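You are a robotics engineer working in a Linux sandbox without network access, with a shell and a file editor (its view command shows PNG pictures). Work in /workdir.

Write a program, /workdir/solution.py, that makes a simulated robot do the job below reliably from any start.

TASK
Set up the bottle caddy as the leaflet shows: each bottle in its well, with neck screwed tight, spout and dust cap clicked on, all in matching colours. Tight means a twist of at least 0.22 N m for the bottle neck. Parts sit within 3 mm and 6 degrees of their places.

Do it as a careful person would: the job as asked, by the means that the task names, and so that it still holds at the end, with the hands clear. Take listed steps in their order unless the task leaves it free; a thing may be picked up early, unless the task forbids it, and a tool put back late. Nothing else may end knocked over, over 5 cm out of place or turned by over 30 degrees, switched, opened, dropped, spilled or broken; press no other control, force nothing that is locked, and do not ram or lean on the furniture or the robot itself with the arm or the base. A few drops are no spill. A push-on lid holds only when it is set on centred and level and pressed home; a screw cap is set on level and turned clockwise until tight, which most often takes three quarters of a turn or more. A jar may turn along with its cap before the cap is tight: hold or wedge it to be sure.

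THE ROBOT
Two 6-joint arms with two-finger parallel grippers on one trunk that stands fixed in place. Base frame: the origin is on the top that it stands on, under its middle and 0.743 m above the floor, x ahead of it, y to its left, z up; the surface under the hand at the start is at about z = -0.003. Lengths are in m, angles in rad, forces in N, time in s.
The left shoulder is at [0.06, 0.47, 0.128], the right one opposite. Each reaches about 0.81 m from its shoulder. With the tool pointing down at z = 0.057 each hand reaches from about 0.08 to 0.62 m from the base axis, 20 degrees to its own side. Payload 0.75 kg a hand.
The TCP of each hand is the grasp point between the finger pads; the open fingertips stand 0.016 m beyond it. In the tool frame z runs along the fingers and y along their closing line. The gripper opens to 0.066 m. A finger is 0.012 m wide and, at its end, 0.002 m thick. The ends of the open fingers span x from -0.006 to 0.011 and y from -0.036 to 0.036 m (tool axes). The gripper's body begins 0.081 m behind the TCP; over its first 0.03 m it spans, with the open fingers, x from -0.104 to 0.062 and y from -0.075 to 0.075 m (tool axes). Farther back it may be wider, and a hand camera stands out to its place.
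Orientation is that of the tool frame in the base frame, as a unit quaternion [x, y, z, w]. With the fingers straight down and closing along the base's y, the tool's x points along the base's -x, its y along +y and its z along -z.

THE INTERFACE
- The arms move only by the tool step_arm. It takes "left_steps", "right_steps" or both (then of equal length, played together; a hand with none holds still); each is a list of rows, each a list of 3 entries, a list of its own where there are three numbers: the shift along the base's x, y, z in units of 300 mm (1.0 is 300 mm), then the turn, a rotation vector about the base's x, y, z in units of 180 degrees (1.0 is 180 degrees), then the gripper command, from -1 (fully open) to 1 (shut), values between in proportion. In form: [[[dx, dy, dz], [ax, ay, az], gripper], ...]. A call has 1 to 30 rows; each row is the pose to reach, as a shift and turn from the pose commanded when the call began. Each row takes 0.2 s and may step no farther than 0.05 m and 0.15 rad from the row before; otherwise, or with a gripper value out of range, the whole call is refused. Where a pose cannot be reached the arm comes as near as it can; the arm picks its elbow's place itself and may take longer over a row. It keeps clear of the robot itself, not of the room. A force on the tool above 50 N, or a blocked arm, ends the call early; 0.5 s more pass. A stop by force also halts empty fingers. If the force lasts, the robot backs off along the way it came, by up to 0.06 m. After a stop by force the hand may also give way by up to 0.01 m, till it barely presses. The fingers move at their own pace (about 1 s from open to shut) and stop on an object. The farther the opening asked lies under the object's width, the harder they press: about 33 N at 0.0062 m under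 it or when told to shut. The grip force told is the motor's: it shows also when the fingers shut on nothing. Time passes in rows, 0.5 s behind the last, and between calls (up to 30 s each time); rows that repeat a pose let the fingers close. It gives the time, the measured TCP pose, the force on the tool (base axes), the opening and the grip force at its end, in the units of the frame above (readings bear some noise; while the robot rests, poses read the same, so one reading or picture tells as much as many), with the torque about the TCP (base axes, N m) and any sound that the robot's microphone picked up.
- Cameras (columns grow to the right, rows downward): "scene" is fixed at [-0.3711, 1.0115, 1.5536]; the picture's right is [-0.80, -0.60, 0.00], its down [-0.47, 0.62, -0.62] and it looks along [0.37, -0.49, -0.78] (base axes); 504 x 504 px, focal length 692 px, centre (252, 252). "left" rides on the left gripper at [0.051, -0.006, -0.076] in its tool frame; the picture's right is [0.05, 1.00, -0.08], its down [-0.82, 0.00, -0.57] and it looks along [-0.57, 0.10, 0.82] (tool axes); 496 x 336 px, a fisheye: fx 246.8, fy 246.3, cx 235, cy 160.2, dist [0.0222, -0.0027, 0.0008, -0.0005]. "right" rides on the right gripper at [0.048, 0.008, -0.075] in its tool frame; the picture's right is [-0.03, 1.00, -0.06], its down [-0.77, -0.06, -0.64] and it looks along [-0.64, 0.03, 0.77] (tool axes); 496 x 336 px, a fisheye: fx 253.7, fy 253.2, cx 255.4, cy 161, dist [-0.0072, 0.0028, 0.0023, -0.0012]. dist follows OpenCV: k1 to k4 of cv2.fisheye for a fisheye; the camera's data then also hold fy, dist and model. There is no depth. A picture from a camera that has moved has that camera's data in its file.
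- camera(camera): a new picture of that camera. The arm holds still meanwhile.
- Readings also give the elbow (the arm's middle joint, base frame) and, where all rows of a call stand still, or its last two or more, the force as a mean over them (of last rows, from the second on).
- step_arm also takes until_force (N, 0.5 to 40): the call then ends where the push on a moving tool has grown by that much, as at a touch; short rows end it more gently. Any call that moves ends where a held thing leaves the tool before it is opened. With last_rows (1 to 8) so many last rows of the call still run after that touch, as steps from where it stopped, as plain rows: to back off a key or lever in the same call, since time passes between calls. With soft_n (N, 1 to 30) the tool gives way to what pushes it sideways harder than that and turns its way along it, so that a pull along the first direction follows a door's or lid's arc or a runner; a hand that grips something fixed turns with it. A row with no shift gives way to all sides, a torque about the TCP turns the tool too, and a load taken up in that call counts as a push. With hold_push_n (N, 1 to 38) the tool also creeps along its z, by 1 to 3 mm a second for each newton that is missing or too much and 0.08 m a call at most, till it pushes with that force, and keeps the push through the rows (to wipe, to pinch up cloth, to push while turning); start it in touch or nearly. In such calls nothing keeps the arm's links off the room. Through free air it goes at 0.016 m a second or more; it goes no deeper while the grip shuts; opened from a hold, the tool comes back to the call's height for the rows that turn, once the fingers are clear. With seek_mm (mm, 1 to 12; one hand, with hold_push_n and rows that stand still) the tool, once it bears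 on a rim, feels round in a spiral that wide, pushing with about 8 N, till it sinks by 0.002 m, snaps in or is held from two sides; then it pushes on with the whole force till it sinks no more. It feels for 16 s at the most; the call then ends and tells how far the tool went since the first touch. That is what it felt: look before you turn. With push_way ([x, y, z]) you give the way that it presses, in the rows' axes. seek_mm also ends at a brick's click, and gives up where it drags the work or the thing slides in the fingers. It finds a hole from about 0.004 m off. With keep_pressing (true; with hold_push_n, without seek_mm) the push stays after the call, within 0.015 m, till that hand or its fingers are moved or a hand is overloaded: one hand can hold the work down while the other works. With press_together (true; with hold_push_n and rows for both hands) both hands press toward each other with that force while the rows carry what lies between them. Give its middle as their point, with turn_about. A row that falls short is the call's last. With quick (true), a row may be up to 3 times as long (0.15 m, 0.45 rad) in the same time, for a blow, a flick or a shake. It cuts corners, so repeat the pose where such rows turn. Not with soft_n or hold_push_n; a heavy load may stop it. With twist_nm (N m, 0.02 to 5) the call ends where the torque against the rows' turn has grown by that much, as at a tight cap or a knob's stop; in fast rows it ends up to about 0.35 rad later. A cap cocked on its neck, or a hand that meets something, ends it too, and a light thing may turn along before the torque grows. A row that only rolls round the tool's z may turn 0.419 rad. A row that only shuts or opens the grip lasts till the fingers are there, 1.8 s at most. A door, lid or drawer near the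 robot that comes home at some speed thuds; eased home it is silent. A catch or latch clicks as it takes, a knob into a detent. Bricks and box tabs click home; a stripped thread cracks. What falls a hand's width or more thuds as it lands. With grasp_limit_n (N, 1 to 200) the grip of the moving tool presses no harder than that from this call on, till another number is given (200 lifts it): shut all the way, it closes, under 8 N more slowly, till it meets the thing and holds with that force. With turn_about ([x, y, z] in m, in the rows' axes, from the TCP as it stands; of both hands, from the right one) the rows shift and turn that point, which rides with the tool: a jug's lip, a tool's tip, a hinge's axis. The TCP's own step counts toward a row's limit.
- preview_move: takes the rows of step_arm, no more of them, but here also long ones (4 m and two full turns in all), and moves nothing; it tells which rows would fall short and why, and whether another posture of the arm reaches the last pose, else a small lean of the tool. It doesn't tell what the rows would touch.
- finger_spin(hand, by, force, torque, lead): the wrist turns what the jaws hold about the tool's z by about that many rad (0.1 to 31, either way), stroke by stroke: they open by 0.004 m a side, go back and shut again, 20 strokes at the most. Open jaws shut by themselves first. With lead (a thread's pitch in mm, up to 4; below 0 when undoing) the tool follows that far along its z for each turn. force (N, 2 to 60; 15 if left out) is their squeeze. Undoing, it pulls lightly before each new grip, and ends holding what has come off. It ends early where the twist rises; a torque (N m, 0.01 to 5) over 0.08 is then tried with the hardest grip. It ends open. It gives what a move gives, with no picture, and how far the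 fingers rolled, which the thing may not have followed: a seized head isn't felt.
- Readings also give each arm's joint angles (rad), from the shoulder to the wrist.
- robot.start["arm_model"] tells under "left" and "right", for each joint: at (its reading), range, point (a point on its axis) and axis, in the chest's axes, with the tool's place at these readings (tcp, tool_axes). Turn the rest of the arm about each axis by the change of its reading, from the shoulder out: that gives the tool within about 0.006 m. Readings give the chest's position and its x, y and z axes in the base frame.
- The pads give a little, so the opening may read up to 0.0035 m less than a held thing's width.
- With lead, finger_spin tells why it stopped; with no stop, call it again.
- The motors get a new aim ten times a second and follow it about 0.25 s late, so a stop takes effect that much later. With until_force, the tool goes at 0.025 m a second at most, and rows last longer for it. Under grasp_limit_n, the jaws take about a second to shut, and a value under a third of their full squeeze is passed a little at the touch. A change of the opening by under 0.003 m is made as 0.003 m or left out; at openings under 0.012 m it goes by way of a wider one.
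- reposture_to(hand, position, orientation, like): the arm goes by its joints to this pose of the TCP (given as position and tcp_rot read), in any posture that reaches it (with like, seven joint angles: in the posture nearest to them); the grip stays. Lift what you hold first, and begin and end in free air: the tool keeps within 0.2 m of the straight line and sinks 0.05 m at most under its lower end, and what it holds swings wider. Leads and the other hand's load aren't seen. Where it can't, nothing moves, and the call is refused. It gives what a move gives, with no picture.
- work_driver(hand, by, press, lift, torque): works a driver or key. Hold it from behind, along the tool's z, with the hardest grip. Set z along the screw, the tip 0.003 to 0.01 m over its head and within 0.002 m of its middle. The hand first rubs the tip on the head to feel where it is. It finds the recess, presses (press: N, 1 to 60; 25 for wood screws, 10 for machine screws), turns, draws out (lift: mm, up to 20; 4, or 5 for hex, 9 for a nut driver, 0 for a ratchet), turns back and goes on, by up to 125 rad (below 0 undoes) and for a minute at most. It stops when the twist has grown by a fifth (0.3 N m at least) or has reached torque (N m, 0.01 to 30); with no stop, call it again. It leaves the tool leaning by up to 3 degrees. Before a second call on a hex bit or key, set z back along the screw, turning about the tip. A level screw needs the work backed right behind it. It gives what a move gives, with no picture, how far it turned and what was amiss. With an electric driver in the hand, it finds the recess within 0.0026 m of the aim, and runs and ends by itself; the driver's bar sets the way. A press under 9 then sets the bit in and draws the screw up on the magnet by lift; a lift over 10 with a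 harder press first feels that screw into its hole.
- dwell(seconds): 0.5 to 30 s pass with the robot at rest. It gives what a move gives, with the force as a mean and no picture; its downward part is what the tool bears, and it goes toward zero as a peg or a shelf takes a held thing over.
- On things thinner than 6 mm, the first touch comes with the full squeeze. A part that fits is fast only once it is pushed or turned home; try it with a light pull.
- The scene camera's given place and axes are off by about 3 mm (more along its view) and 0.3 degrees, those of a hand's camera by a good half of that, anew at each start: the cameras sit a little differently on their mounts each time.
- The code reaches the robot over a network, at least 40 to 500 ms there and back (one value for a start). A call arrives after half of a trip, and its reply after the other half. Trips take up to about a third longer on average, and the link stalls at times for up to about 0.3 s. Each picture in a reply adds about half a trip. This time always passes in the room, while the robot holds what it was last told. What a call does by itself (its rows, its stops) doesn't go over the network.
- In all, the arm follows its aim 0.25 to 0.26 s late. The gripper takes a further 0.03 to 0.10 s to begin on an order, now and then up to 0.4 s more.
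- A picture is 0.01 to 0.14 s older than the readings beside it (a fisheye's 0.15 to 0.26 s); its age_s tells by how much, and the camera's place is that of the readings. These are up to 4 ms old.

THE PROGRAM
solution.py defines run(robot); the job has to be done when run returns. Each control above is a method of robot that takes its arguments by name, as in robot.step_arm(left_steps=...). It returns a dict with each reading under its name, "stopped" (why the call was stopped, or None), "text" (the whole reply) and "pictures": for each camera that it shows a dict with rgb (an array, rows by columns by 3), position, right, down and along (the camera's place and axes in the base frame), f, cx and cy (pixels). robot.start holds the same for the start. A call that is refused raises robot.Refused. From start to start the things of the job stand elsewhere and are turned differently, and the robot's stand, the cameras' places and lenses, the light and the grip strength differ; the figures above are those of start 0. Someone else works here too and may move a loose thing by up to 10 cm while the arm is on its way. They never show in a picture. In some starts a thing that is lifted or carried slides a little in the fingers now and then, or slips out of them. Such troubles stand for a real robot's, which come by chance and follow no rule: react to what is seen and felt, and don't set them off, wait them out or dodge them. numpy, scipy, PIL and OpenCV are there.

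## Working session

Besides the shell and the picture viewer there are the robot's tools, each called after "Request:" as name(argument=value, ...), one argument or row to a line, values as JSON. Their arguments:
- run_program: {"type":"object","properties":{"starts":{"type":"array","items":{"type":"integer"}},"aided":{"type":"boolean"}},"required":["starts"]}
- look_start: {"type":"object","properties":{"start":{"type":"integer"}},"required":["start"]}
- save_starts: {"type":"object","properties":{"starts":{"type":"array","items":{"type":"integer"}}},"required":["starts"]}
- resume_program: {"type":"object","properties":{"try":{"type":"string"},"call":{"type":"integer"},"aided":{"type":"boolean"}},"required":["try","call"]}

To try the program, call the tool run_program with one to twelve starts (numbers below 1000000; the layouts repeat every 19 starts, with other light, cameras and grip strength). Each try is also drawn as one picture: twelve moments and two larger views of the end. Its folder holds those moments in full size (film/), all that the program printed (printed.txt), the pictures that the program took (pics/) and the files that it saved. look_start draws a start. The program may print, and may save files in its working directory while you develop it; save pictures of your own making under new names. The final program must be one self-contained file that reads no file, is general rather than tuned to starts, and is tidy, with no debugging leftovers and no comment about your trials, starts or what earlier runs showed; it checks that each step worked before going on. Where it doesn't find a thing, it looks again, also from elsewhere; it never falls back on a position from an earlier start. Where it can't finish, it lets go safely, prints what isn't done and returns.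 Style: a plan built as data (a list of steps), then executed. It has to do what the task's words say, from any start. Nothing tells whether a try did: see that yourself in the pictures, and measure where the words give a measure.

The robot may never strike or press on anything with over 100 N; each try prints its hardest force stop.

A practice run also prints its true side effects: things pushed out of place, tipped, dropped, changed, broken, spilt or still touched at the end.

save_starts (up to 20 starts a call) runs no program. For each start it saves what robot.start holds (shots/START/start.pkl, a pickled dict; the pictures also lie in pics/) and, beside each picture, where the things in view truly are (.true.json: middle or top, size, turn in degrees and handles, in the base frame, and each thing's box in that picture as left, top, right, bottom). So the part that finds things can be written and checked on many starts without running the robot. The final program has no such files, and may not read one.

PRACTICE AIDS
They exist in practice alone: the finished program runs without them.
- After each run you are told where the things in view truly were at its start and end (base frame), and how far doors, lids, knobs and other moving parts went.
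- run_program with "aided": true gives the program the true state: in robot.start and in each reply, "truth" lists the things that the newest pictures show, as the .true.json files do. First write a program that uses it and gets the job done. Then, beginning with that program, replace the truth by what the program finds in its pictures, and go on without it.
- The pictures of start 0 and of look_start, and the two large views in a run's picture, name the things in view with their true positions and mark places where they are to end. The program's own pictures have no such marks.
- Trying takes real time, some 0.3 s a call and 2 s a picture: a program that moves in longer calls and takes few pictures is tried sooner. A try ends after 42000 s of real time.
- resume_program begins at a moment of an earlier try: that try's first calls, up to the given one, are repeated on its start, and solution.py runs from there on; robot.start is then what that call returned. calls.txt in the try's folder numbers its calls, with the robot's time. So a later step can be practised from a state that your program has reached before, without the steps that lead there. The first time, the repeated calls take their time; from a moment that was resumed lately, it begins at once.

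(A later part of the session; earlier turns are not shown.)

View /workdir/v/a.png

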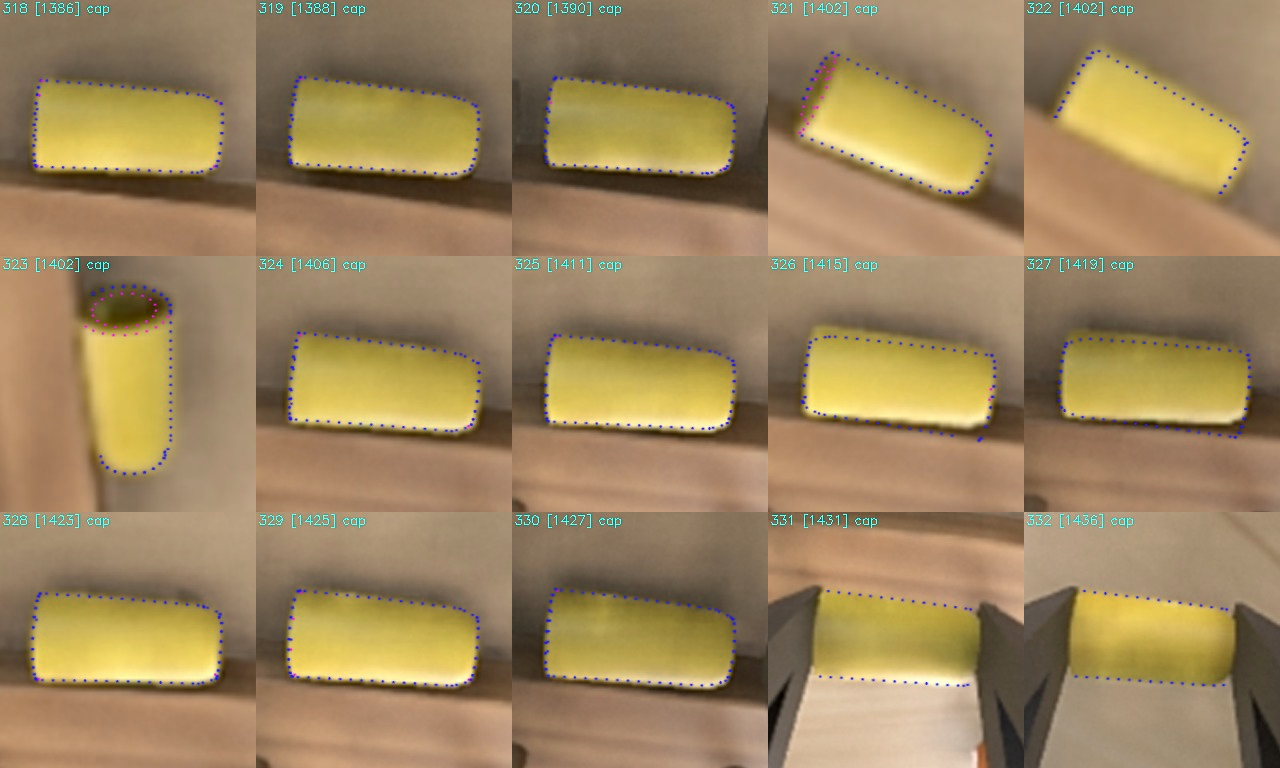

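```bash
cd /workdir && wc -l src/*.py && cat src/00_head.py src/10_geom.py src/15_shapes.py src/20_arm.py
```

```text
    30 src/00_head.py
    82 src/10_geom.py
   196 src/15_shapes.py
   297 src/20_arm.py
    92 src/30_view.py
    94 src/40_calib.py
    98 src/45_sight.py
   123 src/55_parts.py
   286 src/57_room.py
   114 src/60_hands.py
   163 src/65_grips.py
   148 src/70_handling.py
   140 src/80_job.py
    49 src/90_plan.py
  1912 total
"""Sets up the bottle caddy: bottles, necks, spouts, dust caps and the jigger, in the leaflet's order.

The hand cameras first survey the table. Those pictures calibrate the arms and give a model of the
furniture and the parts. Each step of PLAN is then planned in that model, guided by close-up
pictures, and checked before the next one begins.
"""
import itertools
from collections import Counter, namedtuple
from contextlib import suppress
from functools import cached_property

import cv2
import numpy as np
from scipy.optimize import linear_sum_assignment
from scipy.sparse import coo_matrix
from scipy.sparse.csgraph import connected_components, dijkstra
from scipy.spatial import ConvexHull
from scipy.spatial.transform import Rotation

MM, DEG = 1e-3, np.pi / 180
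X, Y, Z = np.eye(3)
COLOURS = ("green", "orange", "red", "yellow")


class Setback(Exception):
    """A step did not work out; it may be tried again."""


class Surprise(Setback):
    """Something lies otherwise than the step was planned for, and it is known how."""
# ---------------------------------------------------------------- geometry
# A pose is a 4 x 4 matrix; most functions also take stacks of them.

def length(v):
    return np.linalg.norm(v, axis=-1)


def unit(v):
    v = np.asarray(v, float)
    return v / (length(v)[..., None] + 1e-12)


def dot(a, b):
    return np.sum(a * b, axis=-1)


def heading(angle):
    return np.stack([np.cos(angle), np.sin(angle), np.zeros(np.shape(angle))], -1)


def pose(rotation, position):
    shape = np.broadcast_shapes(np.shape(rotation)[:-2], np.shape(position)[:-1])
    out = np.zeros(shape + (4, 4))
    out[..., :3, :3], out[..., :3, 3], out[..., 3, 3] = rotation, position, 1
    return out


def shift(vector):
    return pose(np.eye(3), np.asarray(vector, float))


def turn(axis, angle=1.0):
    vector = np.asarray(axis, float) * np.asarray(angle, float)[..., None]
    matrix = Rotation.from_rotvec(vector.reshape(-1, 3)).as_matrix()
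    return pose(matrix.reshape(vector.shape + (3,)), np.zeros(3))


def frame(z, y, position):
    """The pose whose z axis is z and whose y axis is as near to y as can be."""
    z, y = np.broadcast_arrays(unit(z), y)
    x = unit(np.cross(y, z))
    return pose(np.stack([x, np.cross(z, x), z], -1), position)


def inverse(a):
    back = np.swapaxes(a[..., :3, :3], -1, -2)
    return pose(back, -(back @ a[..., :3, 3:])[..., 0])


def carry(a, points):
    """Points given in the frame a, in the frame that a is given in."""
    return points @ np.swapaxes(a[..., :3, :3], -1, -2) + (a[..., None, :3, 3] if np.ndim(points) > 1 else a[..., :3, 3])


def nudged(a, step):
    """The pose a, shifted and turned along its own axes by a 6-vector."""
    return a @ shift(step[..., :3]) @ turn(step[..., 3:])


def gap(a, b):
    """Shift and rotation vector, in base axes, that lead from pose b to pose a."""
    spin = a[..., :3, :3] @ np.swapaxes(b[..., :3, :3], -1, -2)
    return a[..., :3, 3] - b[..., :3, 3], Rotation.from_matrix(spin).as_rotvec()


def between(a, b, count):
    """Poses along the straight way from a to b, both included."""
    move, spin = gap(b, a)
    share = np.linspace(0, 1, count)
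    return pose(turn(spin, share)[:, :3, :3] @ a[:3, :3], a[:3, 3] + share[:, None] * move)


def solve(residuals, start, spread, scales, noise):
    """Robust Gauss-Newton. Each unknown has a prior of 0 +- spread; residuals gives one row a measurement."""
    x = np.array(start, float)
    for scale in scales:
        miss = residuals(x)
        weight = 1 / (1 + dot(miss, miss) / scale ** 2)[:, None] / noise
        slope = np.stack([((residuals(x + d) - miss) * weight).ravel() / 1e-6 for d in np.eye(len(x)) * 1e-6], 1)
        normal = slope.T @ slope + np.diag(1 / np.square(spread))
        x -= np.linalg.solve(normal, slope.T @ (miss * weight).ravel() + x / np.square(spread))
    return x
# ---------------------------------------------------------------- shapes
# A shape is a set of convex pieces, in mm at the nominal size. A piece runs between two level sections;
# a section is a rounded rectangle: x, y, z of its middle, the straight half sides a, b and the radius r.

COMPASS = heading(np.arange(24) * 15 * DEG)
FINE_COMPASS, MID_COMPASS = heading((np.arange(73) + [[0], [0.5]]) * 5 * DEG)


def section(z, r=0, a=0, b=0, x=0, y=0):
    return [x, y, z, a, b, r]


def lathe(*profile, x=0):
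    """The pieces of a round thing, from pairs of height and radius."""
    return [[section(*low, x=x), section(*high, x=x)] for low, high in zip(profile, profile[1:]) if high[0] > low[0]]


def block(a, b, low, high, r=0, x=0, y=0):
    return [[section(z, r, a - r, b - r, x, y) for z in (low, high)]]


def breadth(sections, ways):
    """How far each section stands out along each level direction."""
    return sections[..., :2] @ ways[:, :2].T + sections[..., 3:5] @ np.abs(ways[:, :2]).T + sections[..., 5:]


def rim(sections, ways):
    """The point of each section that stands out farthest along its direction."""
    return sections[..., :3] + sections[..., 3:] * np.sign(ways) + sections[..., 5:] * ways


def spaced(corners, step):
    """Evenly spaced points along a line through the corners, each with the line's direction."""
    run = np.append(0, np.cumsum(length(np.diff(corners, axis=0))))
    count = max(1, round(run[-1] / step))
    marks = (np.arange(count)[:, None] + [0.5, 0.4, 0.6]) * run[-1] / count
    points = np.stack([np.interp(marks, run, column) for column in np.transpose(corners)], -1)
    return np.hstack([points[:, 0], unit(points[:, 2] - points[:, 1])])


def entry(planes, eye, rays, grown=0.0):
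    """How far each ray runs till it enters each convex piece; infinite where it misses."""
    height, rate = planes[..., :3] @ eye + planes[..., 3] - grown, planes[..., :3] @ rays.T + 1e-12
    reach = -height[..., None] / rate
    near, far = np.where(rate < 0, reach, 0).max(1), np.where(rate > 0, reach, np.inf).min(1)
    return np.where(near < far, near, np.inf)


class Shape:
    """Coloured and plain pieces, and the creases that show besides their outlines."""

    def __init__(self, coloured=(), plain=(), creases=(), step=3.0):
        self.pieces, self.step = np.array([*coloured, *plain], float) * MM, step * MM
        self.folds = np.reshape(creases, (-1, 6)) * MM
        self.coloured = np.arange(len(self.pieces)) < len(coloured)
        low, high = self.pieces[:, 0], self.pieces[:, 1]
        flare = (breadth(high, COMPASS) - breadth(low, COMPASS)) / (high - low)[:, 2:3]
        walls = np.dstack([COMPASS - flare[..., None] * Z, flare * low[:, 2:3] - breadth(low, COMPASS)])
        ends = [[[0, 0, -1, bottom], [0, 0, 1, -top]] for bottom, top in self.pieces[:, :, 2]]
        self.planes = np.hstack([walls / length(walls[..., :3])[..., None], ends])
        sections = np.unique(self.pieces.reshape(-1, 6), axis=0)
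        rings = [spaced(rim(ring, MID_COMPASS), self.step) for ring in [*sections, *self.folds]]
        self.rings, self.creases = np.vstack(rings), sum(len(ring) for ring in rings[len(sections):])
        self.slant = 1 / np.hypot(1, np.abs(flare).max(1))
        self.points = np.vstack([rim(ring, MID_COMPASS[4::9]) for ring in sections])
        self.height, self.radius = sections[:, 2].max(), breadth(sections, COMPASS).max()

    def distance(self, points):
        low, high, z = self.pieces[:, 0], self.pieces[:, 1], points[:, 2:]
        level = low + (high - low) * np.clip((z - low[:, 2]) / (high - low)[:, 2], 0, 1)[..., None]
        out = np.abs(points[:, None, :2] - level[..., :2]) - level[..., 3:5]
        aside = (length(out.clip(0)) + out.max(-1).clip(None, 0) - level[..., 5]) * self.slant
        over = np.maximum(low[:, 2] - z, z - high[:, 2])
        return (np.hypot(aside.clip(0), over.clip(0)) + np.maximum(aside, over).clip(None, 0)).min(1)

    def edges(self, eye):
        """Points and directions on all lines that may be edges as seen from the eye; the creases come last."""
        low, high = self.pieces[:, 0], self.pieces[:, 1]
        level = low + (high - low) * (eye[2] - low[:, 2:3]) / (high - low)[:, 2:3]
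        piece, k = np.nonzero(np.diff(breadth(level, FINE_COMPASS) > FINE_COMPASS @ eye))
        return np.vstack([spaced(ends, self.step) for ends in rim(self.pieces[piece], MID_COMPASS[k, None])] + [self.rings])


WELLS, RING, WELL_FLOOR, WELL_RIM = -150 + 78 * np.arange(4), 155.6, 18.2, 42.3  # along the caddy, and heights
BEHIND_LABEL = 1  # the labels on their fronts make the wells lie this far behind the middle of their outlines
PEGS = (-79.5, -26.5, 26.5, 79.5)
LABELS = [piece for side in (-23.85, 23.85)
          for piece in block(0.1, 21.15, 9, 79.7, x=side) + block(21.15, 0.1, 9, 79.7, y=side)]
SHAPES = {
    "bottle": Shape(LABELS, block(23.85, 23.85, 0, 86.8) + [[section(86.8, 0, 23.85, 23.85), section(93, 0, 19.5, 19.5)]]
                    + lathe((93, 18.9), (106.4, 18.9)), [section(106.4, 17.65)], 4),
    "neck": Shape(lathe((0, 23.6), (16.2, 23.65), (16.2, 22.75), (23, 18.5), (30, 13.3), (36, 11.8), (46.5, 11.2)), [],
                  [section(46.5, 8.35), section(16.2, 22.95)]),
    "spout": Shape(lathe((0, 7.1), (1, 7.95), (11.6, 7.95), (11.6, 11.8), (22.2, 11.8), (24, 8)),
                   lathe((24, 4.95), (38, 4.8), (53.6, 3.15)), [section(22.2, 11.8), section(53.6, 2.3)], 2),
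    "cap": Shape(lathe((0, 8.3), (30.5, 7.45), (33.8, 6.25)), [], [section(33.8, 6.25), section(0, 8.3), section(0, 5.7)], 2),
    "jigger": Shape(lathe((0, 17.9), (34, 7.4), (86, 20.8)), [], [section(86, 20.4)]),
    "caddy": Shape([], block(195, 44.5, 2.2, 16.2, 9) + [[section(16.2, 9, 186, 35.5), section(WELL_FLOOR, 7.5, 186, 35.5)]]
                   + [block(33, 33, WELL_FLOOR, WELL_RIM, x=x)[0] for x in WELLS] + lathe((WELL_FLOOR, 22.6), (29, 22.6), x=RING),
                   [section(WELL_RIM, 0, 33, 33, x) for x in WELLS] + [section(29, r, x=RING) for r in (19.1, 22.6)], 6),
    **{kind: Shape([], block(104, 24.6, 0, 13.5, 6) + [lathe((13.5, r), (top, r), x=x)[0] for x in PEGS],
                   [section(top, 0.7 * r, x=x) for x in PEGS] + [section(13.5, 6, 98, 18.6)], 7)
       for kind, r, top in (("peg rack", 2.6, 28), ("socket rack", 12.3, 21))},
}

# In mm: how high each part's foot ends over the caddy's floor, how deep it then sits in or on what takes it, and how
# much higher it rests till it is fastened. Then how often one grip can set it on without its working loose.
Seat = namedtuple("Seat", "height depth loose tries")
SEATS = {"bottle": Seat(0, 24.3, 0, 10), "neck": Seat(95, 11.4, 5, 4), "spout": Seat(129.2, 12, 1.4, 4),
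         "cap": Seat(153, 29.8, 1.4, 1), "jigger": Seat(0, 11, 0, 10)}


def stacked(*kinds):
    """These parts, fitted together, as one shape."""
    pieces = np.vstack([SHAPES[kind].pieces / MM + section(SEATS[kind].height) for kind in kinds])
    coloured = np.concatenate([SHAPES[kind].coloured for kind in kinds])
    return Shape(pieces[coloured], pieces[~coloured], SHAPES[kinds[-1]].folds / MM + section(SEATS[kinds[-1]].height))


def squashed(shape, share):
    """A round, coloured shape, pressed oval along y by this share of its width."""
    oval = np.diag([1, 1, 1, 1, 1, 1 - share]) + 0.85 * share * np.outer(np.eye(6)[5], np.eye(6)[3])
    return Shape(shape.pieces / MM @ oval, [], shape.folds / MM @ oval, 2)


BASES = {"neck": SHAPES["bottle"], "spout": stacked("bottle", "neck"), "cap": stacked("bottle", "neck", "spout")}


class Thing:
    """A shape at a pose. A part has its foot at the origin and its axis along z."""

    def __init__(self, kind, colour, place, size=1.0, shape=None):
        self.kind, self.colour, self.pose, self.size, self.shape = kind, colour, place, size, shape or SHAPES[kind]

    def __str__(self):
        return f"{self.colour} {self.kind}"

    def at(self, place):
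        return Thing(self.kind, self.colour, place, self.size, self.shape)

    def local(self, points):
        return carry(inverse(self.pose), points) / self.size

    def world(self, points):
        return carry(self.pose, points * self.size)

    @property
    def height(self):
        return self.shape.height * self.size

    @property
    def axis(self):
        return self.pose[:3, 2]

    @property
    def centre(self):
        return self.pose[:3, 3] + self.axis * self.height / 2

    @property
    def reach(self):
        return np.hypot(self.shape.radius * self.size, self.height / 2)

    @property
    def bottom(self):
        return self.world(self.shape.rings[:, :3])[:, 2].min()

    def spheres(self):
        """Spheres (x, y, z, radius) that roughly fill a part."""
        radius = min(self.shape.radius, self.shape.height / 2)
        heights = np.linspace(0.7 * radius, self.shape.height - radius, 4)
        return np.column_stack([self.world(np.outer(heights, Z)), np.full(4, radius * self.size)])

    def entry(self, eye, rays, grown=0.0):
        return entry(self.shape.planes, self.local(eye), rays @ self.pose[:3, :3], grown) * self.size

    def lies_under(self, point):
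        return self.entry(point, -Z[None]).min() < np.inf


def clearances(points, radii, things, far=0.04):
    """The least gap between each set of spheres and each thing; big spheres keep a margin of their own."""
    count, radii = points.shape[-2], np.broadcast_to(1.15 * radii, points.shape[:-1]).ravel()
    flat, gaps = points.reshape(-1, 3), np.full((len(things), len(radii) // count), far)
    least, most = np.ascontiguousarray([flat.T - radii - far, flat.T + radii + far])
    for thing, own in zip(things, gaps):
        corners = thing.world(thing.shape.points)
        near = np.flatnonzero(least[2] < corners[:, 2].max())
        for k in (1, 0):
            near = near[(least[k, near] < corners[:, k].max()) & (most[k, near] > corners[:, k].min())]
        if len(near):
            np.minimum.at(own, near // count, thing.shape.distance(thing.local(flat[near])) * thing.size - radii[near])
    return gaps.T.reshape(points.shape[:-2] + (len(things),))


def clearance(points, radii, things, far=0.04):
    return clearances(points, radii, things, far).min(-1)
# ---------------------------------------------------------------- arms

UPPER_ARM, FOREARM, HAND = np.array([0.05955, 0.0, 0.3]), 0.3, 0.19974
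FULL_OPENING = 0.066
BRUSH, TOUCH = 7.0, 11.0  # N: upward forces that the joints' friction seldom and never explains
JOINT_PLAY = np.array([2.7, 10.8, 6.0, 2.0, 2.4, 3.3]) * 1e-3  # how far friction lets a joint trail its aim
JOINT_DROOP = np.array([0.0, 2.6, 2.1, 17.0, 13.0, 0.0]) * 1e-3  # rad for each N m of the arm's own weight
JOINT_LOW = np.array([-2.6, -1.7, 0.38, -2.95, 0.2, -2.98])
< truncated lines 333-341 >
...p, 16 - up, 1.2 + 0.21 * up] for up in (1.5, 5, 10, 17, 27, 40, 57, 76)
                        for x in (-1 - 0.22 * up, 8 + 0.13 * up)] + [[x, 37, -63, 15] for x in (-10, 14)]) * MM


def hand_bulk(opening):
    finger = FINGER_BULK + [0, opening / 2, 0, 0]
    return np.vstack([HAND_BULK, finger, finger * [1, -1, 1, 1]])


class Link:
    """The connection to the robot, with its newest readings."""

    def __init__(self, robot):
        self.robot, self.reading = robot, robot.start
        self.workpiece, self.clicked = None, set()  # the part that is worked on, and those that were heard to snap home

    def __call__(self, control, **arguments):
        try:
            reply = getattr(self.robot, control)(**arguments)
        except self.robot.Refused as refusal:
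            raise Setback(f"{control} was refused: {refusal}") from refusal
        if "left_position" in reply:
            self.reading = reply
        if "snap" in reply["text"] and self.workpiece and self.workpiece.kind in ("spout", "cap"):
            self.clicked.add(self.workpiece)
        return reply

    @property
    def snapped(self):
        return self.workpiece in self.clicked


class Arm:
    """One arm. Joint angles and poses are the true ones: the readings plus the calibrated offsets."""

    def __init__(self, link, side):
        self.link, self.side, self.sign = link, side, 1 if side == "left" else -1
        self.shoulder = np.add(link.reading["chest position"], link.reading["arm_model"][side]["point"][1]).round(3)
        self.offset, self.footing = np.zeros(6), np.zeros(3)  # errors of the joint readings and the shoulder's place
        self.opening, self.shunned = FULL_OPENING, []  # shunned are the tool poses at which something went wrong
        self.load = self.hold = self.match = None  # the part in the hand, its pose in the tool frame and that pose's score
        self.span = 0.0  # how wide it was when it was taken
        self.told_mount = inverse(self.read_pose()) @ camera_pose(link.reading["pictures"][side])
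        self.mount, self.balance = self.told_mount, np.ones(3, np.float32)
        self.meant = self.aim = self.joints  # where the arm is to be, and what the motors were told for that
        self.lead, self.trim = np.zeros((2, 6))  # what the aim holds against friction, and against errors seen

    def start_anew(self):
        """Commands the arm to stay where it is, so that the motors' aim is known exactly from here on."""
        self.meant, self.lead, self.trim = self.joints, np.zeros(6), np.zeros(6)
        self.aim = self.aim_for(self.meant)
        told = shift(-self.footing) @ self.tool(self.aim)
        with suppress(Setback):
            self.link("reposture_to", hand=self.side, position=told[:3, 3].tolist(), like=self.read("joint angles").tolist(),
                      orientation=Rotation.from_matrix(told[:3, :3]).as_quat().tolist())

    def read(self, name):
        return np.array(self.link.reading[f"{self.side}_{name}"])

    def read_pose(self):
        return pose(Rotation.from_quat(self.read("tcp_rot")).as_matrix(), self.read("position"))

    def read_joints(self):
        told = np.delete(self.read("joint angles"), 2) * [-self.sign, 1, 1, -self.sign, 1, -self.sign]
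        solved = self.joints_for(shift(self.footing) @ self.read_pose())
        return (told + solved) / 2 if np.abs(told - solved).max() < 0.02 else told

    @property
    def joints(self):
        return self.read_joints() + self.offset

    @property
    def pose(self):
        return self.tool(self.joints)

    @property
    def width(self):
        return float(self.read("gripper_width"))

    @property
    def holds_on(self):
        return self.load is not None and self.width > 4 * MM

    @property
    def has_slipped(self):
        """Whether the fingers have lost their load, or hold it only by a narrower place than at first."""
        return self.load is not None and (self.width < self.span - 5 * MM or not self.holds_on)

    @property
    def support(self):
        return self.read("force")[2]

    @property
    def twist(self):
        """The torque against a clockwise turn of the tool, in N m."""
        return -self.read("moment") @ self.read_pose()[:3, 2]

    def links(self, q):
        """Poses of the upper arm, forearm, wrist and tool."""
        upper = shift(self.shoulder + self.footing) @ turn(Z, q[..., 0]) @ turn(Y, q[..., 1])
        fore = upper @ shift(UPPER_ARM) @ turn(Y, q[..., 2])
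        wrist = fore @ shift(Z * FOREARM) @ turn(Z, q[..., 3]) @ turn(Y, q[..., 4])
        return upper, fore, wrist, wrist @ turn(Z, q[..., 5]) @ shift(Z * HAND)

    def tool(self, q):
        return self.links(q)[3]

    def bulk(self, q, opening, *loads):
        """Middles and radii of the spheres that fill the arm, the hand and what it holds."""
        upper, fore, _, tool = self.links(q)
        parts = [(upper, UPPER_BULK), (fore, FORE_BULK), (tool, np.vstack([hand_bulk(opening), *loads]))]
        return (np.concatenate([carry(link, spheres[:, :3]) for link, spheres in parts], -2),
                np.concatenate([spheres[:, 3] for _, spheres in parts]))

    def joints_for(self, tool):
        """Elbow-up joint angles; out of reach the elbow is straight, which lies beyond its limit."""
        wrist = tool[..., :3, 3] - HAND * tool[..., :3, 2] - self.shoulder - self.footing
        span, upper = length(wrist), length(UPPER_ARM)
        waist = np.arctan2(wrist[..., 1], wrist[..., 0])
        slope = np.arctan2(length(wrist[..., :2]), wrist[..., 2])
        rise = np.arccos(np.clip((upper ** 2 + span ** 2 - FOREARM ** 2) / (2 * upper * span), -1, 1))
        fore = slope + np.arccos(np.clip((FOREARM ** 2 + span ** 2 - upper ** 2) / (2 * FOREARM * span), -1, 1))
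        lean = slope - rise - np.arctan2(UPPER_ARM[0], UPPER_ARM[2])
        m = turn(Y, -fore) @ turn(Z, -waist) @ tool
        return np.stack([waist, lean, fore - lean, np.arctan2(m[..., 1, 2], m[..., 0, 2]),
                         np.arccos(np.clip(m[..., 2, 2], -1, 1)), np.arctan2(m[..., 2, 1], -m[..., 2, 0])], -1)

    def within_reach(self, tool):
        """The pose, drawn toward the shoulder as far as the arm's length demands."""
        wrist = tool[..., :3, 3] - HAND * tool[..., :3, 2] - self.shoulder - self.footing
        return shift(unit(wrist) * (0.6005 - length(wrist)).clip(None, 0)[..., None]) @ tool

    def leeway(self, q):
        """How far, in rad, the joints are from their limits, the wrist from the waist and the hand from the forearm."""
        out = FOREARM * np.sin(q[..., 1] + q[..., 2]) + UPPER_ARM[2] * np.sin(q[..., 1]) + UPPER_ARM[0] * np.cos(q[..., 1])
        fold = np.arccos(-0.73 * np.sin(q[..., 4]) * np.cos(q[..., 5]) - 0.68 * np.cos(q[..., 4]))
        return np.min([(q - JOINT_LOW).min(-1), (JOINT_HIGH - q).min(-1), 4 * (out - 0.1), fold - 0.55], 0)

    def route(self, start, goal, room, margin=15 * MM):
        """A path of joint angles to the goal on which room(q) keeps the margin, or as much as its ends have."""
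        ends, rng = np.array([start, goal]), np.random.default_rng(0)
        cramped, lever = room(ends) - 2 * MM, np.array([0.5, 0.5, 0.4, 0.2, 0.2, 0.1])

        def passable(a, b):
            way = np.linspace(a, b, 3 + int(length((b - a) * lever) / 0.02))
            wanted = (cramped + 0.15 * (length((way[:, None] - ends) * lever) - 0.02).clip(0)).min(1)
            return (room(way) > np.minimum(margin, wanted)).all()

        if passable(*ends):
            return ends[1:]
        lifted = [self.joints_for(shift(Z * lift) @ self.tool(ends)) for lift in (0.04, 0.08, 0.13, 0.2)]
        random = np.linspace(*ends, 240) + rng.normal([0, -0.15, -0.1, 0, 0, 0], 0.25, (240, 6)) * rng.uniform(0.4, 2, (240, 1))
        nodes = np.vstack([*lifted, random])
        nodes = np.vstack([ends, nodes[(self.leeway(nodes) > 0) & (room(nodes) > 1.5 * margin)]])
        cost, checked = length((nodes[:, None] - nodes) * lever) + 0.05, set()
        for _ in range(900):
            before = dijkstra(cost, indices=1, return_predecessors=True)[1]
            way = [0]
            while way[-1] not in (1, -9999):
                way.append(before[way[-1]])
            if way[-1] != 1:
                break
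            for a, b in set(zip(way, way[1:])) - checked:
                if not passable(nodes[a], nodes[b]):
                    cost[a, b] = cost[b, a] = 0
                    cost[[a, b]] *= 1.01
                    break
                checked.add((a, b))
            else:
                return nodes[way[1:]]
        raise Setback(f"the {self.side} arm has no free way")

    def jacobian(self, q, tip):
        """How a point of the tool frame shifts and turns with each joint."""
        return np.hstack(gap(self.tool(q + np.eye(6) * 1e-6) @ shift(tip), self.tool(q) @ shift(tip))).T / 1e-6

    def aim_for(self, q):
        """The aim that holds the arm's weight at these joint angles."""
        upper, fore, _, tool = self.links(q[..., None, :] + np.eye(7, 6) * 1e-6)
        energy = 7.8 * upper[..., 2, :] @ [0.02, 0, 0.2, 1] + 7.4 * fore[..., 2, :] @ [0, 0, 0.17, 1]
        energy += 7.8 * tool[..., 2, :] @ [0, 0, -0.13, 1]
        return q - self.offset + self.trim + JOINT_DROOP * (energy[..., :6] - energy[..., 6:]) / 1e-6

    def send(self, aims, **options):
        """Runs the motors through these aims, one row each."""
        for first in range(0, len(aims), 25):
            batch = np.array(aims[first:first + 25])
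            moves, spins = gap(self.tool(batch), self.tool(self.aim))
            grip = float(np.clip(1 - 2 * self.opening / FULL_OPENING, -1, 1))
            rows = [[(m / 0.3).tolist(), (s / np.pi).tolist(), grip] for m, s in zip(moves, spins)]
            reply = self.link("step_arm", **{f"{self.side}_steps": rows}, **options)
            self.aim = batch[-1]
            if reply["stopped"] or "out of reach" in reply["text"]:
                self.start_anew()
                raise Setback(f"the {self.side} arm did not get there: {reply['stopped'] or 'out of reach'}")

    def check_free(self):
        if self.support > TOUCH + 2:
            self.start_anew()
            raise Setback(f"the {self.side} hand has met something")

    def glide(self, path, pace=1.0, free=True, **options):
        """Follows a path of joint angles, easing in and out, with each aim ahead by the joint's play."""
        path = np.vstack([self.meant, path])
        path = np.vstack([np.linspace(a, b, 2 + int(np.abs(b - a).max() / 0.05))[:-1]
                          for a, b in zip(path, path[1:])] + [path[-1]])
        tools = self.tool(path)
        moves, spins = gap(tools[1:], tools[:-1])
        rows = np.max([length(moves) / 0.036, length(spins) / 0.115, np.abs(np.diff(path, axis=0)).max(1) / 0.18], 0)
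        way = np.append(0, np.cumsum(rows + 1e-9))
        for count in itertools.count(2):
            k = np.arange(count)
            speed = np.minimum(pace, np.minimum(0.35 * (k + 1), 0.04 * 2.2 ** np.minimum(k[::-1], 9)))
            if speed.sum() >= way[-1]:
                break
        marks = np.append(0, np.cumsum(speed)) / speed.sum() * way[-1]
        stops = np.stack([np.interp(marks, way, column) for column in path.T], 1)
        aims = self.aim_for(stops[1:])
        for aim, step in zip(aims, np.diff(stops, axis=0)):
            self.lead = np.clip(self.lead + 4 * step, -JOINT_PLAY, JOINT_PLAY)
            aim += self.lead
        self.meant = path[-1]
        self.send([*aims, aims[-1]], **options)
        if free:
            self.check_free()
            self.trim += 0.4 * (self.meant - self.joints)
        note("        glide", count, (gap(self.pose, tools[-1])[0] / MM).round(1), ((self.joints - path[-1]) * 1e3).round(1))

    def line(self, goal, pace=0.5, free=True):
        """Takes the tool straight to a pose; free tells that it will touch nothing."""
        path = self.joints_for(between(self.tool(self.meant), self.within_reach(goal), 9))
        if self.leeway(path[1:]).min() < min(-0.1, self.leeway(path[0])) or np.abs(np.diff(path, axis=0)).max() > 0.5:
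            raise Setback(f"the {self.side} arm cannot go straight to a pose")
        self.glide(path[1:], pace, free)

    def settle(self, goal, tip=np.zeros(3)):
        """Goes to a nearby pose, then works off what is left at the tip with the joints that have least play."""
        goal, ease, weight = self.within_reach(goal), np.array([0.4, 0.2, 0.4, 1, 1, 0]), np.array([1, 1, 0.45])
        self.line(goal, 0.3)
        for _ in range(3):
            miss = (carry(goal, tip) - carry(self.pose, tip)).clip(-2.5 * MM, 2.5 * MM) * weight
            if length(miss) < 0.9 * MM:
                break
            rates = self.jacobian(self.joints, tip)[:3] * ease * weight[:, None]
            step = 0.8 * ease * (rates.T @ np.linalg.solve(rates @ rates.T + 1e-3 * np.eye(3), miss))
            self.trim += step
            self.send([self.aim + step])
            self.check_free()
        note("        settle", _, ((carry(goal, tip) - carry(self.pose, tip)) / MM).round(1))

    def lower(self, goal):
        """Lowers the tool in short steps to a pose, or till it rests lightly on something."""
        asked, above = (self.tool(self.meant) - goal)[2, 3], (self.pose - goal)[2, 3]
        while above > MM and not self.link.snapped and self.support < TOUCH:
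            asked -= np.clip(above, 2 * MM, 4 * MM)
            self.line(shift(Z * asked) @ goal, 0.15, free=False)
            above = (self.pose - goal)[2, 3]
            note("      lower", asked / MM, ((self.pose - goal)[:3, 3] / MM).round(1), self.read("force"))
            if above - asked > (2.5 * MM if self.support > BRUSH else 8 * MM):
                break
        for eased in asked + np.array([0.8, 1.8, 3, 5]) * MM:
            if self.support > BRUSH:
                self.line(shift(Z * eased) @ goal, 0.15, free=False)
                note("      eased", eased / MM, ((self.pose - goal)[:3, 3] / MM).round(1), self.read("force"))

    def push_till_snap(self):
        """Bears down harder and harder, keeping the tool over the same spot, and then eases off."""
        start = self.tool(self.meant)
        for _ in range(25):
            sunk = (start - self.pose)[2, 3]
            if self.link.snapped or sunk > 14 * MM or length(self.read("force")) > 40:
                break
            self.send([self.aim + self.joints_for(shift(-Z * (sunk + 3.5 * MM)) @ start) - self.joints])
            note("      push", ((self.pose - start)[:3, 3] / MM).round(1), self.read("force"))
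        self.send(np.linspace(self.aim, self.aim_for(self.joints), 4))
        self.meant, self.lead = self.joints, np.zeros(6)

    def grip(self, opening, **options):
        """Moves the fingers, with the joints at ease."""
        self.opening, lead, self.lead = opening, self.lead, np.zeros(6)
        self.send([self.aim - lead] * (6 if opening else 10), **options)
```

```bash
cd /workdir && cat src/70_handling.py
```

```text
# ---------------------------------------------------------------- taking and leaving parts

def same_turn(thing, found):
    """The pose found, but a round thing keeps its turn about its axis."""
    return found.pose if thing.kind in ("bottle", "caddy") else frame(found.axis, thing.pose[:3, 1], found.pose[:3, 3])


def check_lean(choice):
    """Makes sure that the part has not swung in the fingers since the choice was made."""
    if choice.arm.hold[:3, 2] @ choice.tool[2, :3] < np.cos(15 * DEG):
        raise Setback(f"the {choice.arm.load} has swung in the fingers")


class Handling(Hands):
    """Takes, carries and sets down parts."""

    def refit(self, thing, views, others, spread, reaches=(4, 2, 1), least=FOUND / 2):
        """The thing's pose as these views show it."""
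        found, score = fit(thing, views, others, spread, reaches)
        note("    refit", thing, len(views), round(score, 2), ((found.centre - thing.centre) / MM).round(1), (gap(found.pose, thing.pose)[1] / DEG).round(1), snap(found, views[-1], others))
        if score < least:
            raise Setback(f"the {thing} is not where it should be")
        return same_turn(thing, found)

    def close_in(self, part, choice):
        """Brings the open fingers round the part, correcting the way by pictures."""
        arm, views = choice.arm, []
        arm.opening = FULL_OPENING
        self.come_over(arm, part.pose @ choice.tool @ shift(-Z * 0.06))
        arm.opening = choice.opening
        self.reach(arm, part.pose @ choice.tool @ shift(-Z * 0.06))
        others, spread = self.room.others(part), STANDING if abs(part.axis[2]) > 0.998 else LYING
        loose = part not in self.room.fitted
        least = self.room.demand(part, PLAIN if loose else FOUND / 2)
        for back, reaches in ((0.022, (9, 5, 2, 1)), (0.0, (4, 2, 1))):
            views.append(self.look(arm))
            part.pose = self.refit(part, views, others, spread, reaches, FOUND / 2 if back else least)
            if loose and not back and wrong_way_round(part, views, others):
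                part.pose = flipped(part).pose
                raise Surprise(f"the {part} lies the other way round")
            arm.settle(shift(Z * 4 * MM) @ part.pose @ choice.tool @ shift(-Z * back))
        part.pose = self.refit(part, [views[-1], self.look(arm)], others, spread)
        if length(gap(part.pose @ choice.tool, arm.pose)[0][:2]) > 2 * MM:
            arm.settle(shift(Z * 4 * MM) @ part.pose @ choice.tool)
        arm.lower(part.pose @ choice.tool)
        if length(gap(part.pose @ choice.tool, arm.pose)[0] * [1, 1, 0.9]) > 6 * MM:
            raise Setback(f"the fingers did not get round the {part}")

    def take(self, part, choice):
        arm, part.pose = choice.arm, choice.place
        tips = carry(part.pose @ choice.tool, hand_bulk(choice.opening)[:, :3])
        lift = max(0, 3.8 * MM - tips[:, 2].min() + part.bottom)
        choice = choice._replace(tool=shift(lift * part.pose[2, :3]) @ choice.tool)
        self.close_in(part, choice)
        grip, hold = CARRYING[part.kind], inverse(choice.tool)
        widest = (part.height if endwise(hold) else grip.width * MM * part.size) + 3.5 * MM
        arm.grip(0.0, grasp_limit_n=grip.squeeze)
        if arm.width > widest:  # the fingertips may drag on the table
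            arm.line(shift(Z * 1.5 * MM) @ arm.tool(arm.meant), 0.15, free=False)
            arm.grip(0.0, grasp_limit_n=grip.squeeze)
        note("    took", part, arm.width / MM, widest / MM - 3.5, arm.read("grasp_force"), lift / MM, arm.read("force"))
        if not 0.45 * grip.width * MM < arm.width < widest:
            self.let_go(arm, choice.opening, part)
            raise Setback(f"the fingers did not close rightly on the {part}")
        move, spin = gap(inverse(arm.pose) @ part.pose @ choice.tool, np.eye(4))
        arm.hold = shift(move * [1, 0, 1]) @ turn(Y, spin[1]) @ hold  # the pads centre the part and turn it their way
        arm.load, arm.match, arm.span = part, SURE, arm.width
        arm.line(shift(Z * 0.05) @ arm.tool(arm.meant))
        self.check_hold(arm)

    def check_hold(self, arm, *others, least=0.0):
        """Measures how the part sits in the hand. Returns the view."""
        part, view = arm.load, self.look(arm)
        if not arm.holds_on:
            raise Setback(f"the {part} is not in the hand")
        found, score = find_held(part, view, others, arm.match)
        note("    hold", part, round(score, 2), ((found.centre - part.centre) @ view.tool[:3, :3] / MM).round(1), (gap(found.pose, part.pose)[1] @ view.tool[:3, :3] / DEG).round(1), snap(found, view, others))
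        if score < least:
            raise Setback(f"the {part} cannot be made out in the hand")
        if score > FOUND / 2:
            part.pose, arm.match = same_turn(part, found), max(score, 0.9 * arm.match)
        view.hold = arm.hold = inverse(view.tool) @ part.pose
        return view

    def let_go(self, arm, opening, part=None):
        """Opens the fingers and draws them back; first sideways, off the part, as long as that goes along with one of them."""
        if arm.load:
            arm.load.pose, arm.load = arm.pose @ arm.hold, None
        arm.grip(opening)
        tool, others = arm.tool(arm.meant), self.room.others(part)
        for _ in range(3 if part else 0):
            part, score = fit(part, [self.look(arm)], others, RELEASED, (10, 5, 2, 1), tool[:3, :3])
            aside = carry(inverse(arm.pose), part.centre)[1]
            note("    released", score, aside / MM, arm.read("force"))
            if score < FOUND or abs(aside) < 4.2 * MM or arm.support > BRUSH:
                break
            tool = shift(Z * MM) @ tool @ shift(Y * np.clip(0.75 * aside, -5 * MM, 5 * MM))
            arm.line(tool, 0.2, free=False)
        arm.line(tool @ shift(-Z * 0.04))

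    def put_down(self, choice):
        arm, part = choice.arm, choice.arm.load
        place = choice.place @ choice.tool @ arm.hold
        self.come_over(arm, shift(Z * 0.03) @ place @ inverse(arm.hold))
        self.reach(arm, shift(Z * 0.03) @ place @ inverse(arm.hold))
        self.check_hold(arm)
        check_lean(choice)
        arm.line(shift(Z * 0.007) @ place @ inverse(arm.hold))
        arm.lower(shift(-Z * 0.003) @ place @ inverse(arm.hold))
        self.let_go(arm, choice.opening, part)
        part.pose = self.refit(part, [self.look(arm)], self.room.others(part), LYING, (6, 3, 1))

    def fetch(self, part):
        """Gets the part into a hand that can take it to its seat. Returns how."""
        for _ in range(4):
            transfer = Transfer(self.room, self.arms, part)
            if self.busy.load is not part:
                self.take(part, transfer.taking())
            choice = transfer.setting_down(self.busy) if self.busy.has_slipped else transfer.leaving(self.busy)
            if np.allclose(choice.place, self.room.seat(part)):
                return choice
            self.put_down(choice)
        raise Setback(f"no hand got the {part} in a fitting grip")

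    def enter(self, choice, place, aside):
        """Lines the held part up over what takes it, and lowers it. Returns whether it is seen to go in."""
        arm, part = choice.arm, choice.arm.load
        base, others = self.room.base(part)
        offset, depth, loose = inverse(base.pose) @ place, SEATS[part.kind].depth * MM * part.size, SEATS[part.kind].loose * MM
        for height, reaches in ((0.016, (9, 5, 2, 1)), (0.008, (4, 2, 1)), (0.004, (3, 1.5, 1))):
            view = self.check_hold(arm, base, least=(height < 0.005) * self.room.demand(part, 0.25))
            base.pose = self.refit(base, [view], others, IN_CADDY, reaches)
            check_lean(choice)
            seat = shift(aside) @ base.pose @ offset
            arm.settle(shift(Z * (depth + height)) @ seat @ inverse(arm.hold), arm.hold[:3, 3])
        hold = arm.hold
        self.link.clicked.discard(part)
        for height in np.linspace(depth, loose - 3 * MM, 2 + int(depth / 0.014))[1:]:
            arm.lower(shift(Z * height) @ seat @ inverse(hold))
            if self.link.snapped:
                break
            self.check_hold(arm, base)
            miss, rest = gap(part.pose, seat)[0], max(height, loose)
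            note("    in", height / MM, (miss / MM).round(1), np.arccos(part.axis[2].clip(-1, 1)) / DEG, truly(self, part))
            if not (height - 5 * MM < miss[2] < rest + min(0.62 * (depth - rest), 9 * MM) and length(miss[:2]) < 6 * MM):
                arm.line(shift(Z * (depth + 0.025)) @ seat @ inverse(hold))
                return False
        return True
```

```bash
cd /workdir && cat src/80_job.py src/90_plan.py
```

```text
# ---------------------------------------------------------------- the job

TIGHT = 0.38  # N m: the 0.22 that the neck needs, the wrist's own friction and a margin
PITCH = 4.0 * MM
ASIDES = np.vstack([np.zeros(3), 1.5 * COMPASS[::8], 2.4 * COMPASS[4::8], 3 * COMPASS[::8]]) * MM  # where a seat is felt for


class Job(Handling):
    """The actions of the plan. Each raises Setback unless it has found that it worked."""

    def clear(self, part):
        """Moves the part to open ground if the bottles would later be in the way of taking it."""
        now, later = Transfer(self.room, self.arms, part), Transfer(self.room, self.arms, part)
        later.things = later.things + [self.room.base(Thing(part.kind, colour, part.pose, part.size))[0] for colour in COLOURS]
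        if clearance(part.centre[None], np.zeros(1), later.things[-4:], 0.2) > 0.11:
            return
        waiting = min(choice.cost for choice in later.takings(later.fitting, now.holds) + later.takings(later.relaying, now.holds))
        choice = min(now.takings(later.relaying, now.holds), key=lambda choice: choice.cost)
        note("    clear", part, waiting, choice.cost)
        if choice.cost < min(waiting - 2, TOO_AWKWARD):
            self.take(part, choice)
            self.put_down(later.setting_down(choice.arm))

    def insert(self, part):
        """Sets the part into its well, its ring or the part below it."""
        if part in self.room.fitted:
            return
        choice = self.fetch(part)
        arm, spin, above = choice.arm, choice.tool @ choice.arm.hold, shift(Z * (SEATS[part.kind].depth + 30) * MM)
        self.come_over(arm, above @ self.room.seat(part) @ choice.tool)
        self.reach(arm, above @ self.room.seat(part) @ choice.tool)
        if not any(self.enter(choice, self.room.seat(part) @ spin, aside) for aside in ASIDES[:SEATS[part.kind].tries]):
            raise Setback(f"the {part} does not go in")
        self.let_go(arm, choice.opening, part)
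        self.check_seat(part, [self.look(arm)], SEATS[part.kind].loose * MM)

    def check_seat(self, part, views, loose):
        """Makes sure that the part sits centred and level on what takes it, no higher than it may."""
        self.room.count_fitted(part, False)
        base, others = self.room.base(part)
        seat = self.refit(base, views, others, IN_CADDY, (6, 3, 1)) @ inverse(base.pose) @ self.room.seat(part)
        guesses, others = [part, part.at(shift(Z * loose) @ seat)], [base, *(thing for thing in others if thing is not part)]
        found, score = best_of(fit(guess, views, others, [3, 3, 5, 2, 2, 3, 0], (6, 3, 1)) for guess in guesses)
        miss = found.centre - part.at(seat).centre
        note("    seated", round(score, 2), (miss / MM).round(1), np.arccos(found.axis[2].clip(-1, 1)) / DEG, snap(found, views[0], [base]), truly(self, part))
        if (score < PLAIN or length(miss[:2]) > 4.5 * MM or abs(miss[2] - loose / 2) > loose / 2 + 4.5 * MM
                or found.axis[2] < np.cos(9 * DEG)):
            raise Setback(f"the {part} does not sit right")
        part.pose = pose(seat[:3, :3], found.centre - Z * part.height / 2)
        self.room.follow_caddy(views)
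        self.room.count_fitted(part, True)

    def tighten(self, part):
        """Turns the neck clockwise, stroke by stroke, till it resists with the torque asked for."""
        choice, arc = Approach(self.room, self.arms, part, FASTENING["neck"]).turning()
        arm, rise = choice.arm, PITCH * part.size / (2 * np.pi)

        def swing(angle, rise, **options):
            tool, angles = arm.tool(arm.meant), np.linspace(0, angle, 2 + int(abs(angle) / 0.1))[1:]
            screw = shift(np.outer(angles * rise, Z)) @ turn(Z, angles)
            arm.glide(arm.joints_for(tool @ inverse(choice.tool) @ screw @ choice.tool), free=False, **options)

        def turned():
            return (0.3 - gap(arm.pose, part.pose @ choice.tool)[1][2]) % (2 * np.pi) - 0.3

        self.close_in(part, choice)
        for _ in range(2 + int(15 / arc)):
            arm.grip(0.0, grasp_limit_n=FASTENING["neck"].squeeze)
            with suppress(Setback):
                swing(-arc, rise, twist_nm=0.2)
            note("      stroke", turned(), arc, arm.twist, arm.width / MM, ((arm.pose @ inverse(choice.tool) - part.pose)[:3, 3] / MM).round(1))
            while arm.twist < TIGHT and turned() < arc - 0.1 and arm.width > 42 * MM * part.size:
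                swing(-0.04 if arm.twist > 0.2 else -0.08, rise)
                note("      inch", turned(), arm.twist, arm.width / MM)
            tight = arm.twist >= TIGHT and arm.width > 42 * MM * part.size
            part.pose = shift(-Z * turned() * rise) @ part.pose
            arm.start_anew()
            if tight:
                self.let_go(arm, FULL_OPENING, part)
                return self.check_seat(part, [self.look(arm)], 0)
            arm.grip(FULL_OPENING)
            swing(turned(), 0)
            part.pose = self.refit(part, [self.look(arm)], self.room.others(part), STANDING)
            arm.settle(part.pose @ choice.tool)
        raise Setback(f"the {part} does not get tight")

    def click(self, part):
        """Presses the part down till it is heard to snap home."""
        choice = Approach(self.room, self.arms, part, FASTENING[part.kind]).pressing()
        self.close_in(part, choice)
        choice.arm.grip(0.0, grasp_limit_n=FASTENING[part.kind].squeeze)
        choice.arm.push_till_snap()
        self.let_go(choice.arm, CARRYING[part.kind].opening * MM)
        note("    clicked", truly(self, part))
        if not self.link.snapped:
            raise Setback(f"the {part} did not click")

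    def perform(self, action, part):
        self.link.workpiece = part
        if self.link.snapped:
            return self.free_hands()
        if self.busy.load not in (None, part):
            raise Setback(f"a hand still holds the {self.busy.load}")
        if part in self.room.lost:
            self.survey()
        if part in self.room.lost:
            raise Setback(f"the {part} is nowhere to be seen")
        getattr(self, action)(part)

    def free_hands(self):
        """Sets down what a hand holds, and opens it."""
        for arm in self.arms:
            if arm.load in self.link.clicked:
                arm.load = None
            for _ in range(3):
                if arm.holds_on:
                    with suppress(Setback):
                        self.put_down(Transfer(self.room, self.arms, arm.load).setting_down(arm))
            if not arm.holds_on and arm.opening == 0:
                with suppress(Setback):
                    self.let_go(arm, min(FULL_OPENING, arm.width + 0.014))

    def recover(self, part, thorough):
        """After a setback: frees the hands, and sees where the part is and whether it is on its seat."""
        self.busy.shunned = self.busy.shunned[-3:] + [self.busy.pose]
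        self.room.setbacks[part] += 1
        self.free_hands()
        if self.link.snapped:
            part.pose = self.room.seat(part)
            return self.room.count_fitted(part, True)
        self.room.count_fitted(part, False)
        if thorough:
            self.survey()
        views = self.locate(part)
        if part not in self.room.lost and length(gap(part.pose, self.room.seat(part))[0]) < 0.025:
            self.check_seat(part, views, SEATS[part.kind].loose * MM)

    def withdraw(self):
        self.free_hands()
        self.travel(self.busy, stance(self.busy, *HOME))
# ---------------------------------------------------------------- the plan

Step = namedtuple("Step", "stage action kind colour")
LEAFLET = {"bottle": ["insert"], "neck": ["insert", "tighten"], "spout": ["insert", "click"],
           "cap": ["insert", "click"], "jigger": ["insert"]}
PLAN = [Step(0, "clear", kind, colour) for kind, colour in PARTS if kind != "bottle"] + [
    Step(stage, action, kind, colour) for stage, (wanted, actions) in enumerate(LEAFLET.items(), 1)
    for kind, colour in PARTS if kind == wanted for action in actions]
ATTEMPTS = 8


def execute(job, plan):
    """Works through the plan and returns the steps not done. After a setback a part waits till its stage's end."""
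    todo, undone, setbacks = list(plan), [], Counter()
    while todo:
        step = todo[0]
        part = job.room.parts[step.kind, step.colour]
        note("STEP", step.action, part, checkpoint(job) if step.stage else "")
        try:
            job.perform(step.action, part)
            todo.remove(step)
        except Setback as setback:
            print(f"{step.action} {part}: {setback}")
            note("SETBACK", step.action, part, setback)
            setbacks[step.stage, part] += 1
            count = setbacks[step.stage, part]
            if isinstance(setback, Surprise) and count < ATTEMPTS:
                continue
            with suppress(Setback):
                job.recover(part, thorough=count % 3 == 2)
            own = [s for s in plan if s._replace(action=step.action) == step]
            todo = [s for s in todo if s not in own]
            if count < (ATTEMPTS if step.stage else 2):
                todo = sorted(todo + own, key=lambda s: s.stage)
            elif step.stage:
                undone += own[own.index(step):] + [s for s in todo if s.colour == step.colour]
                todo = [s for s in todo if s not in undone]
    return undone


def run(robot):
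    job, undone = Job(robot), [step for step in PLAN if step.stage]
    try:
        job.survey()
        undone = execute(job, PLAN)
        job.withdraw()
    except Setback as setback:
        print(setback)
    print("Not done: " + ", ".join(f"{s.action} {s.colour} {s.kind}" for s in undone) if undone else "The caddy is set up.")
```

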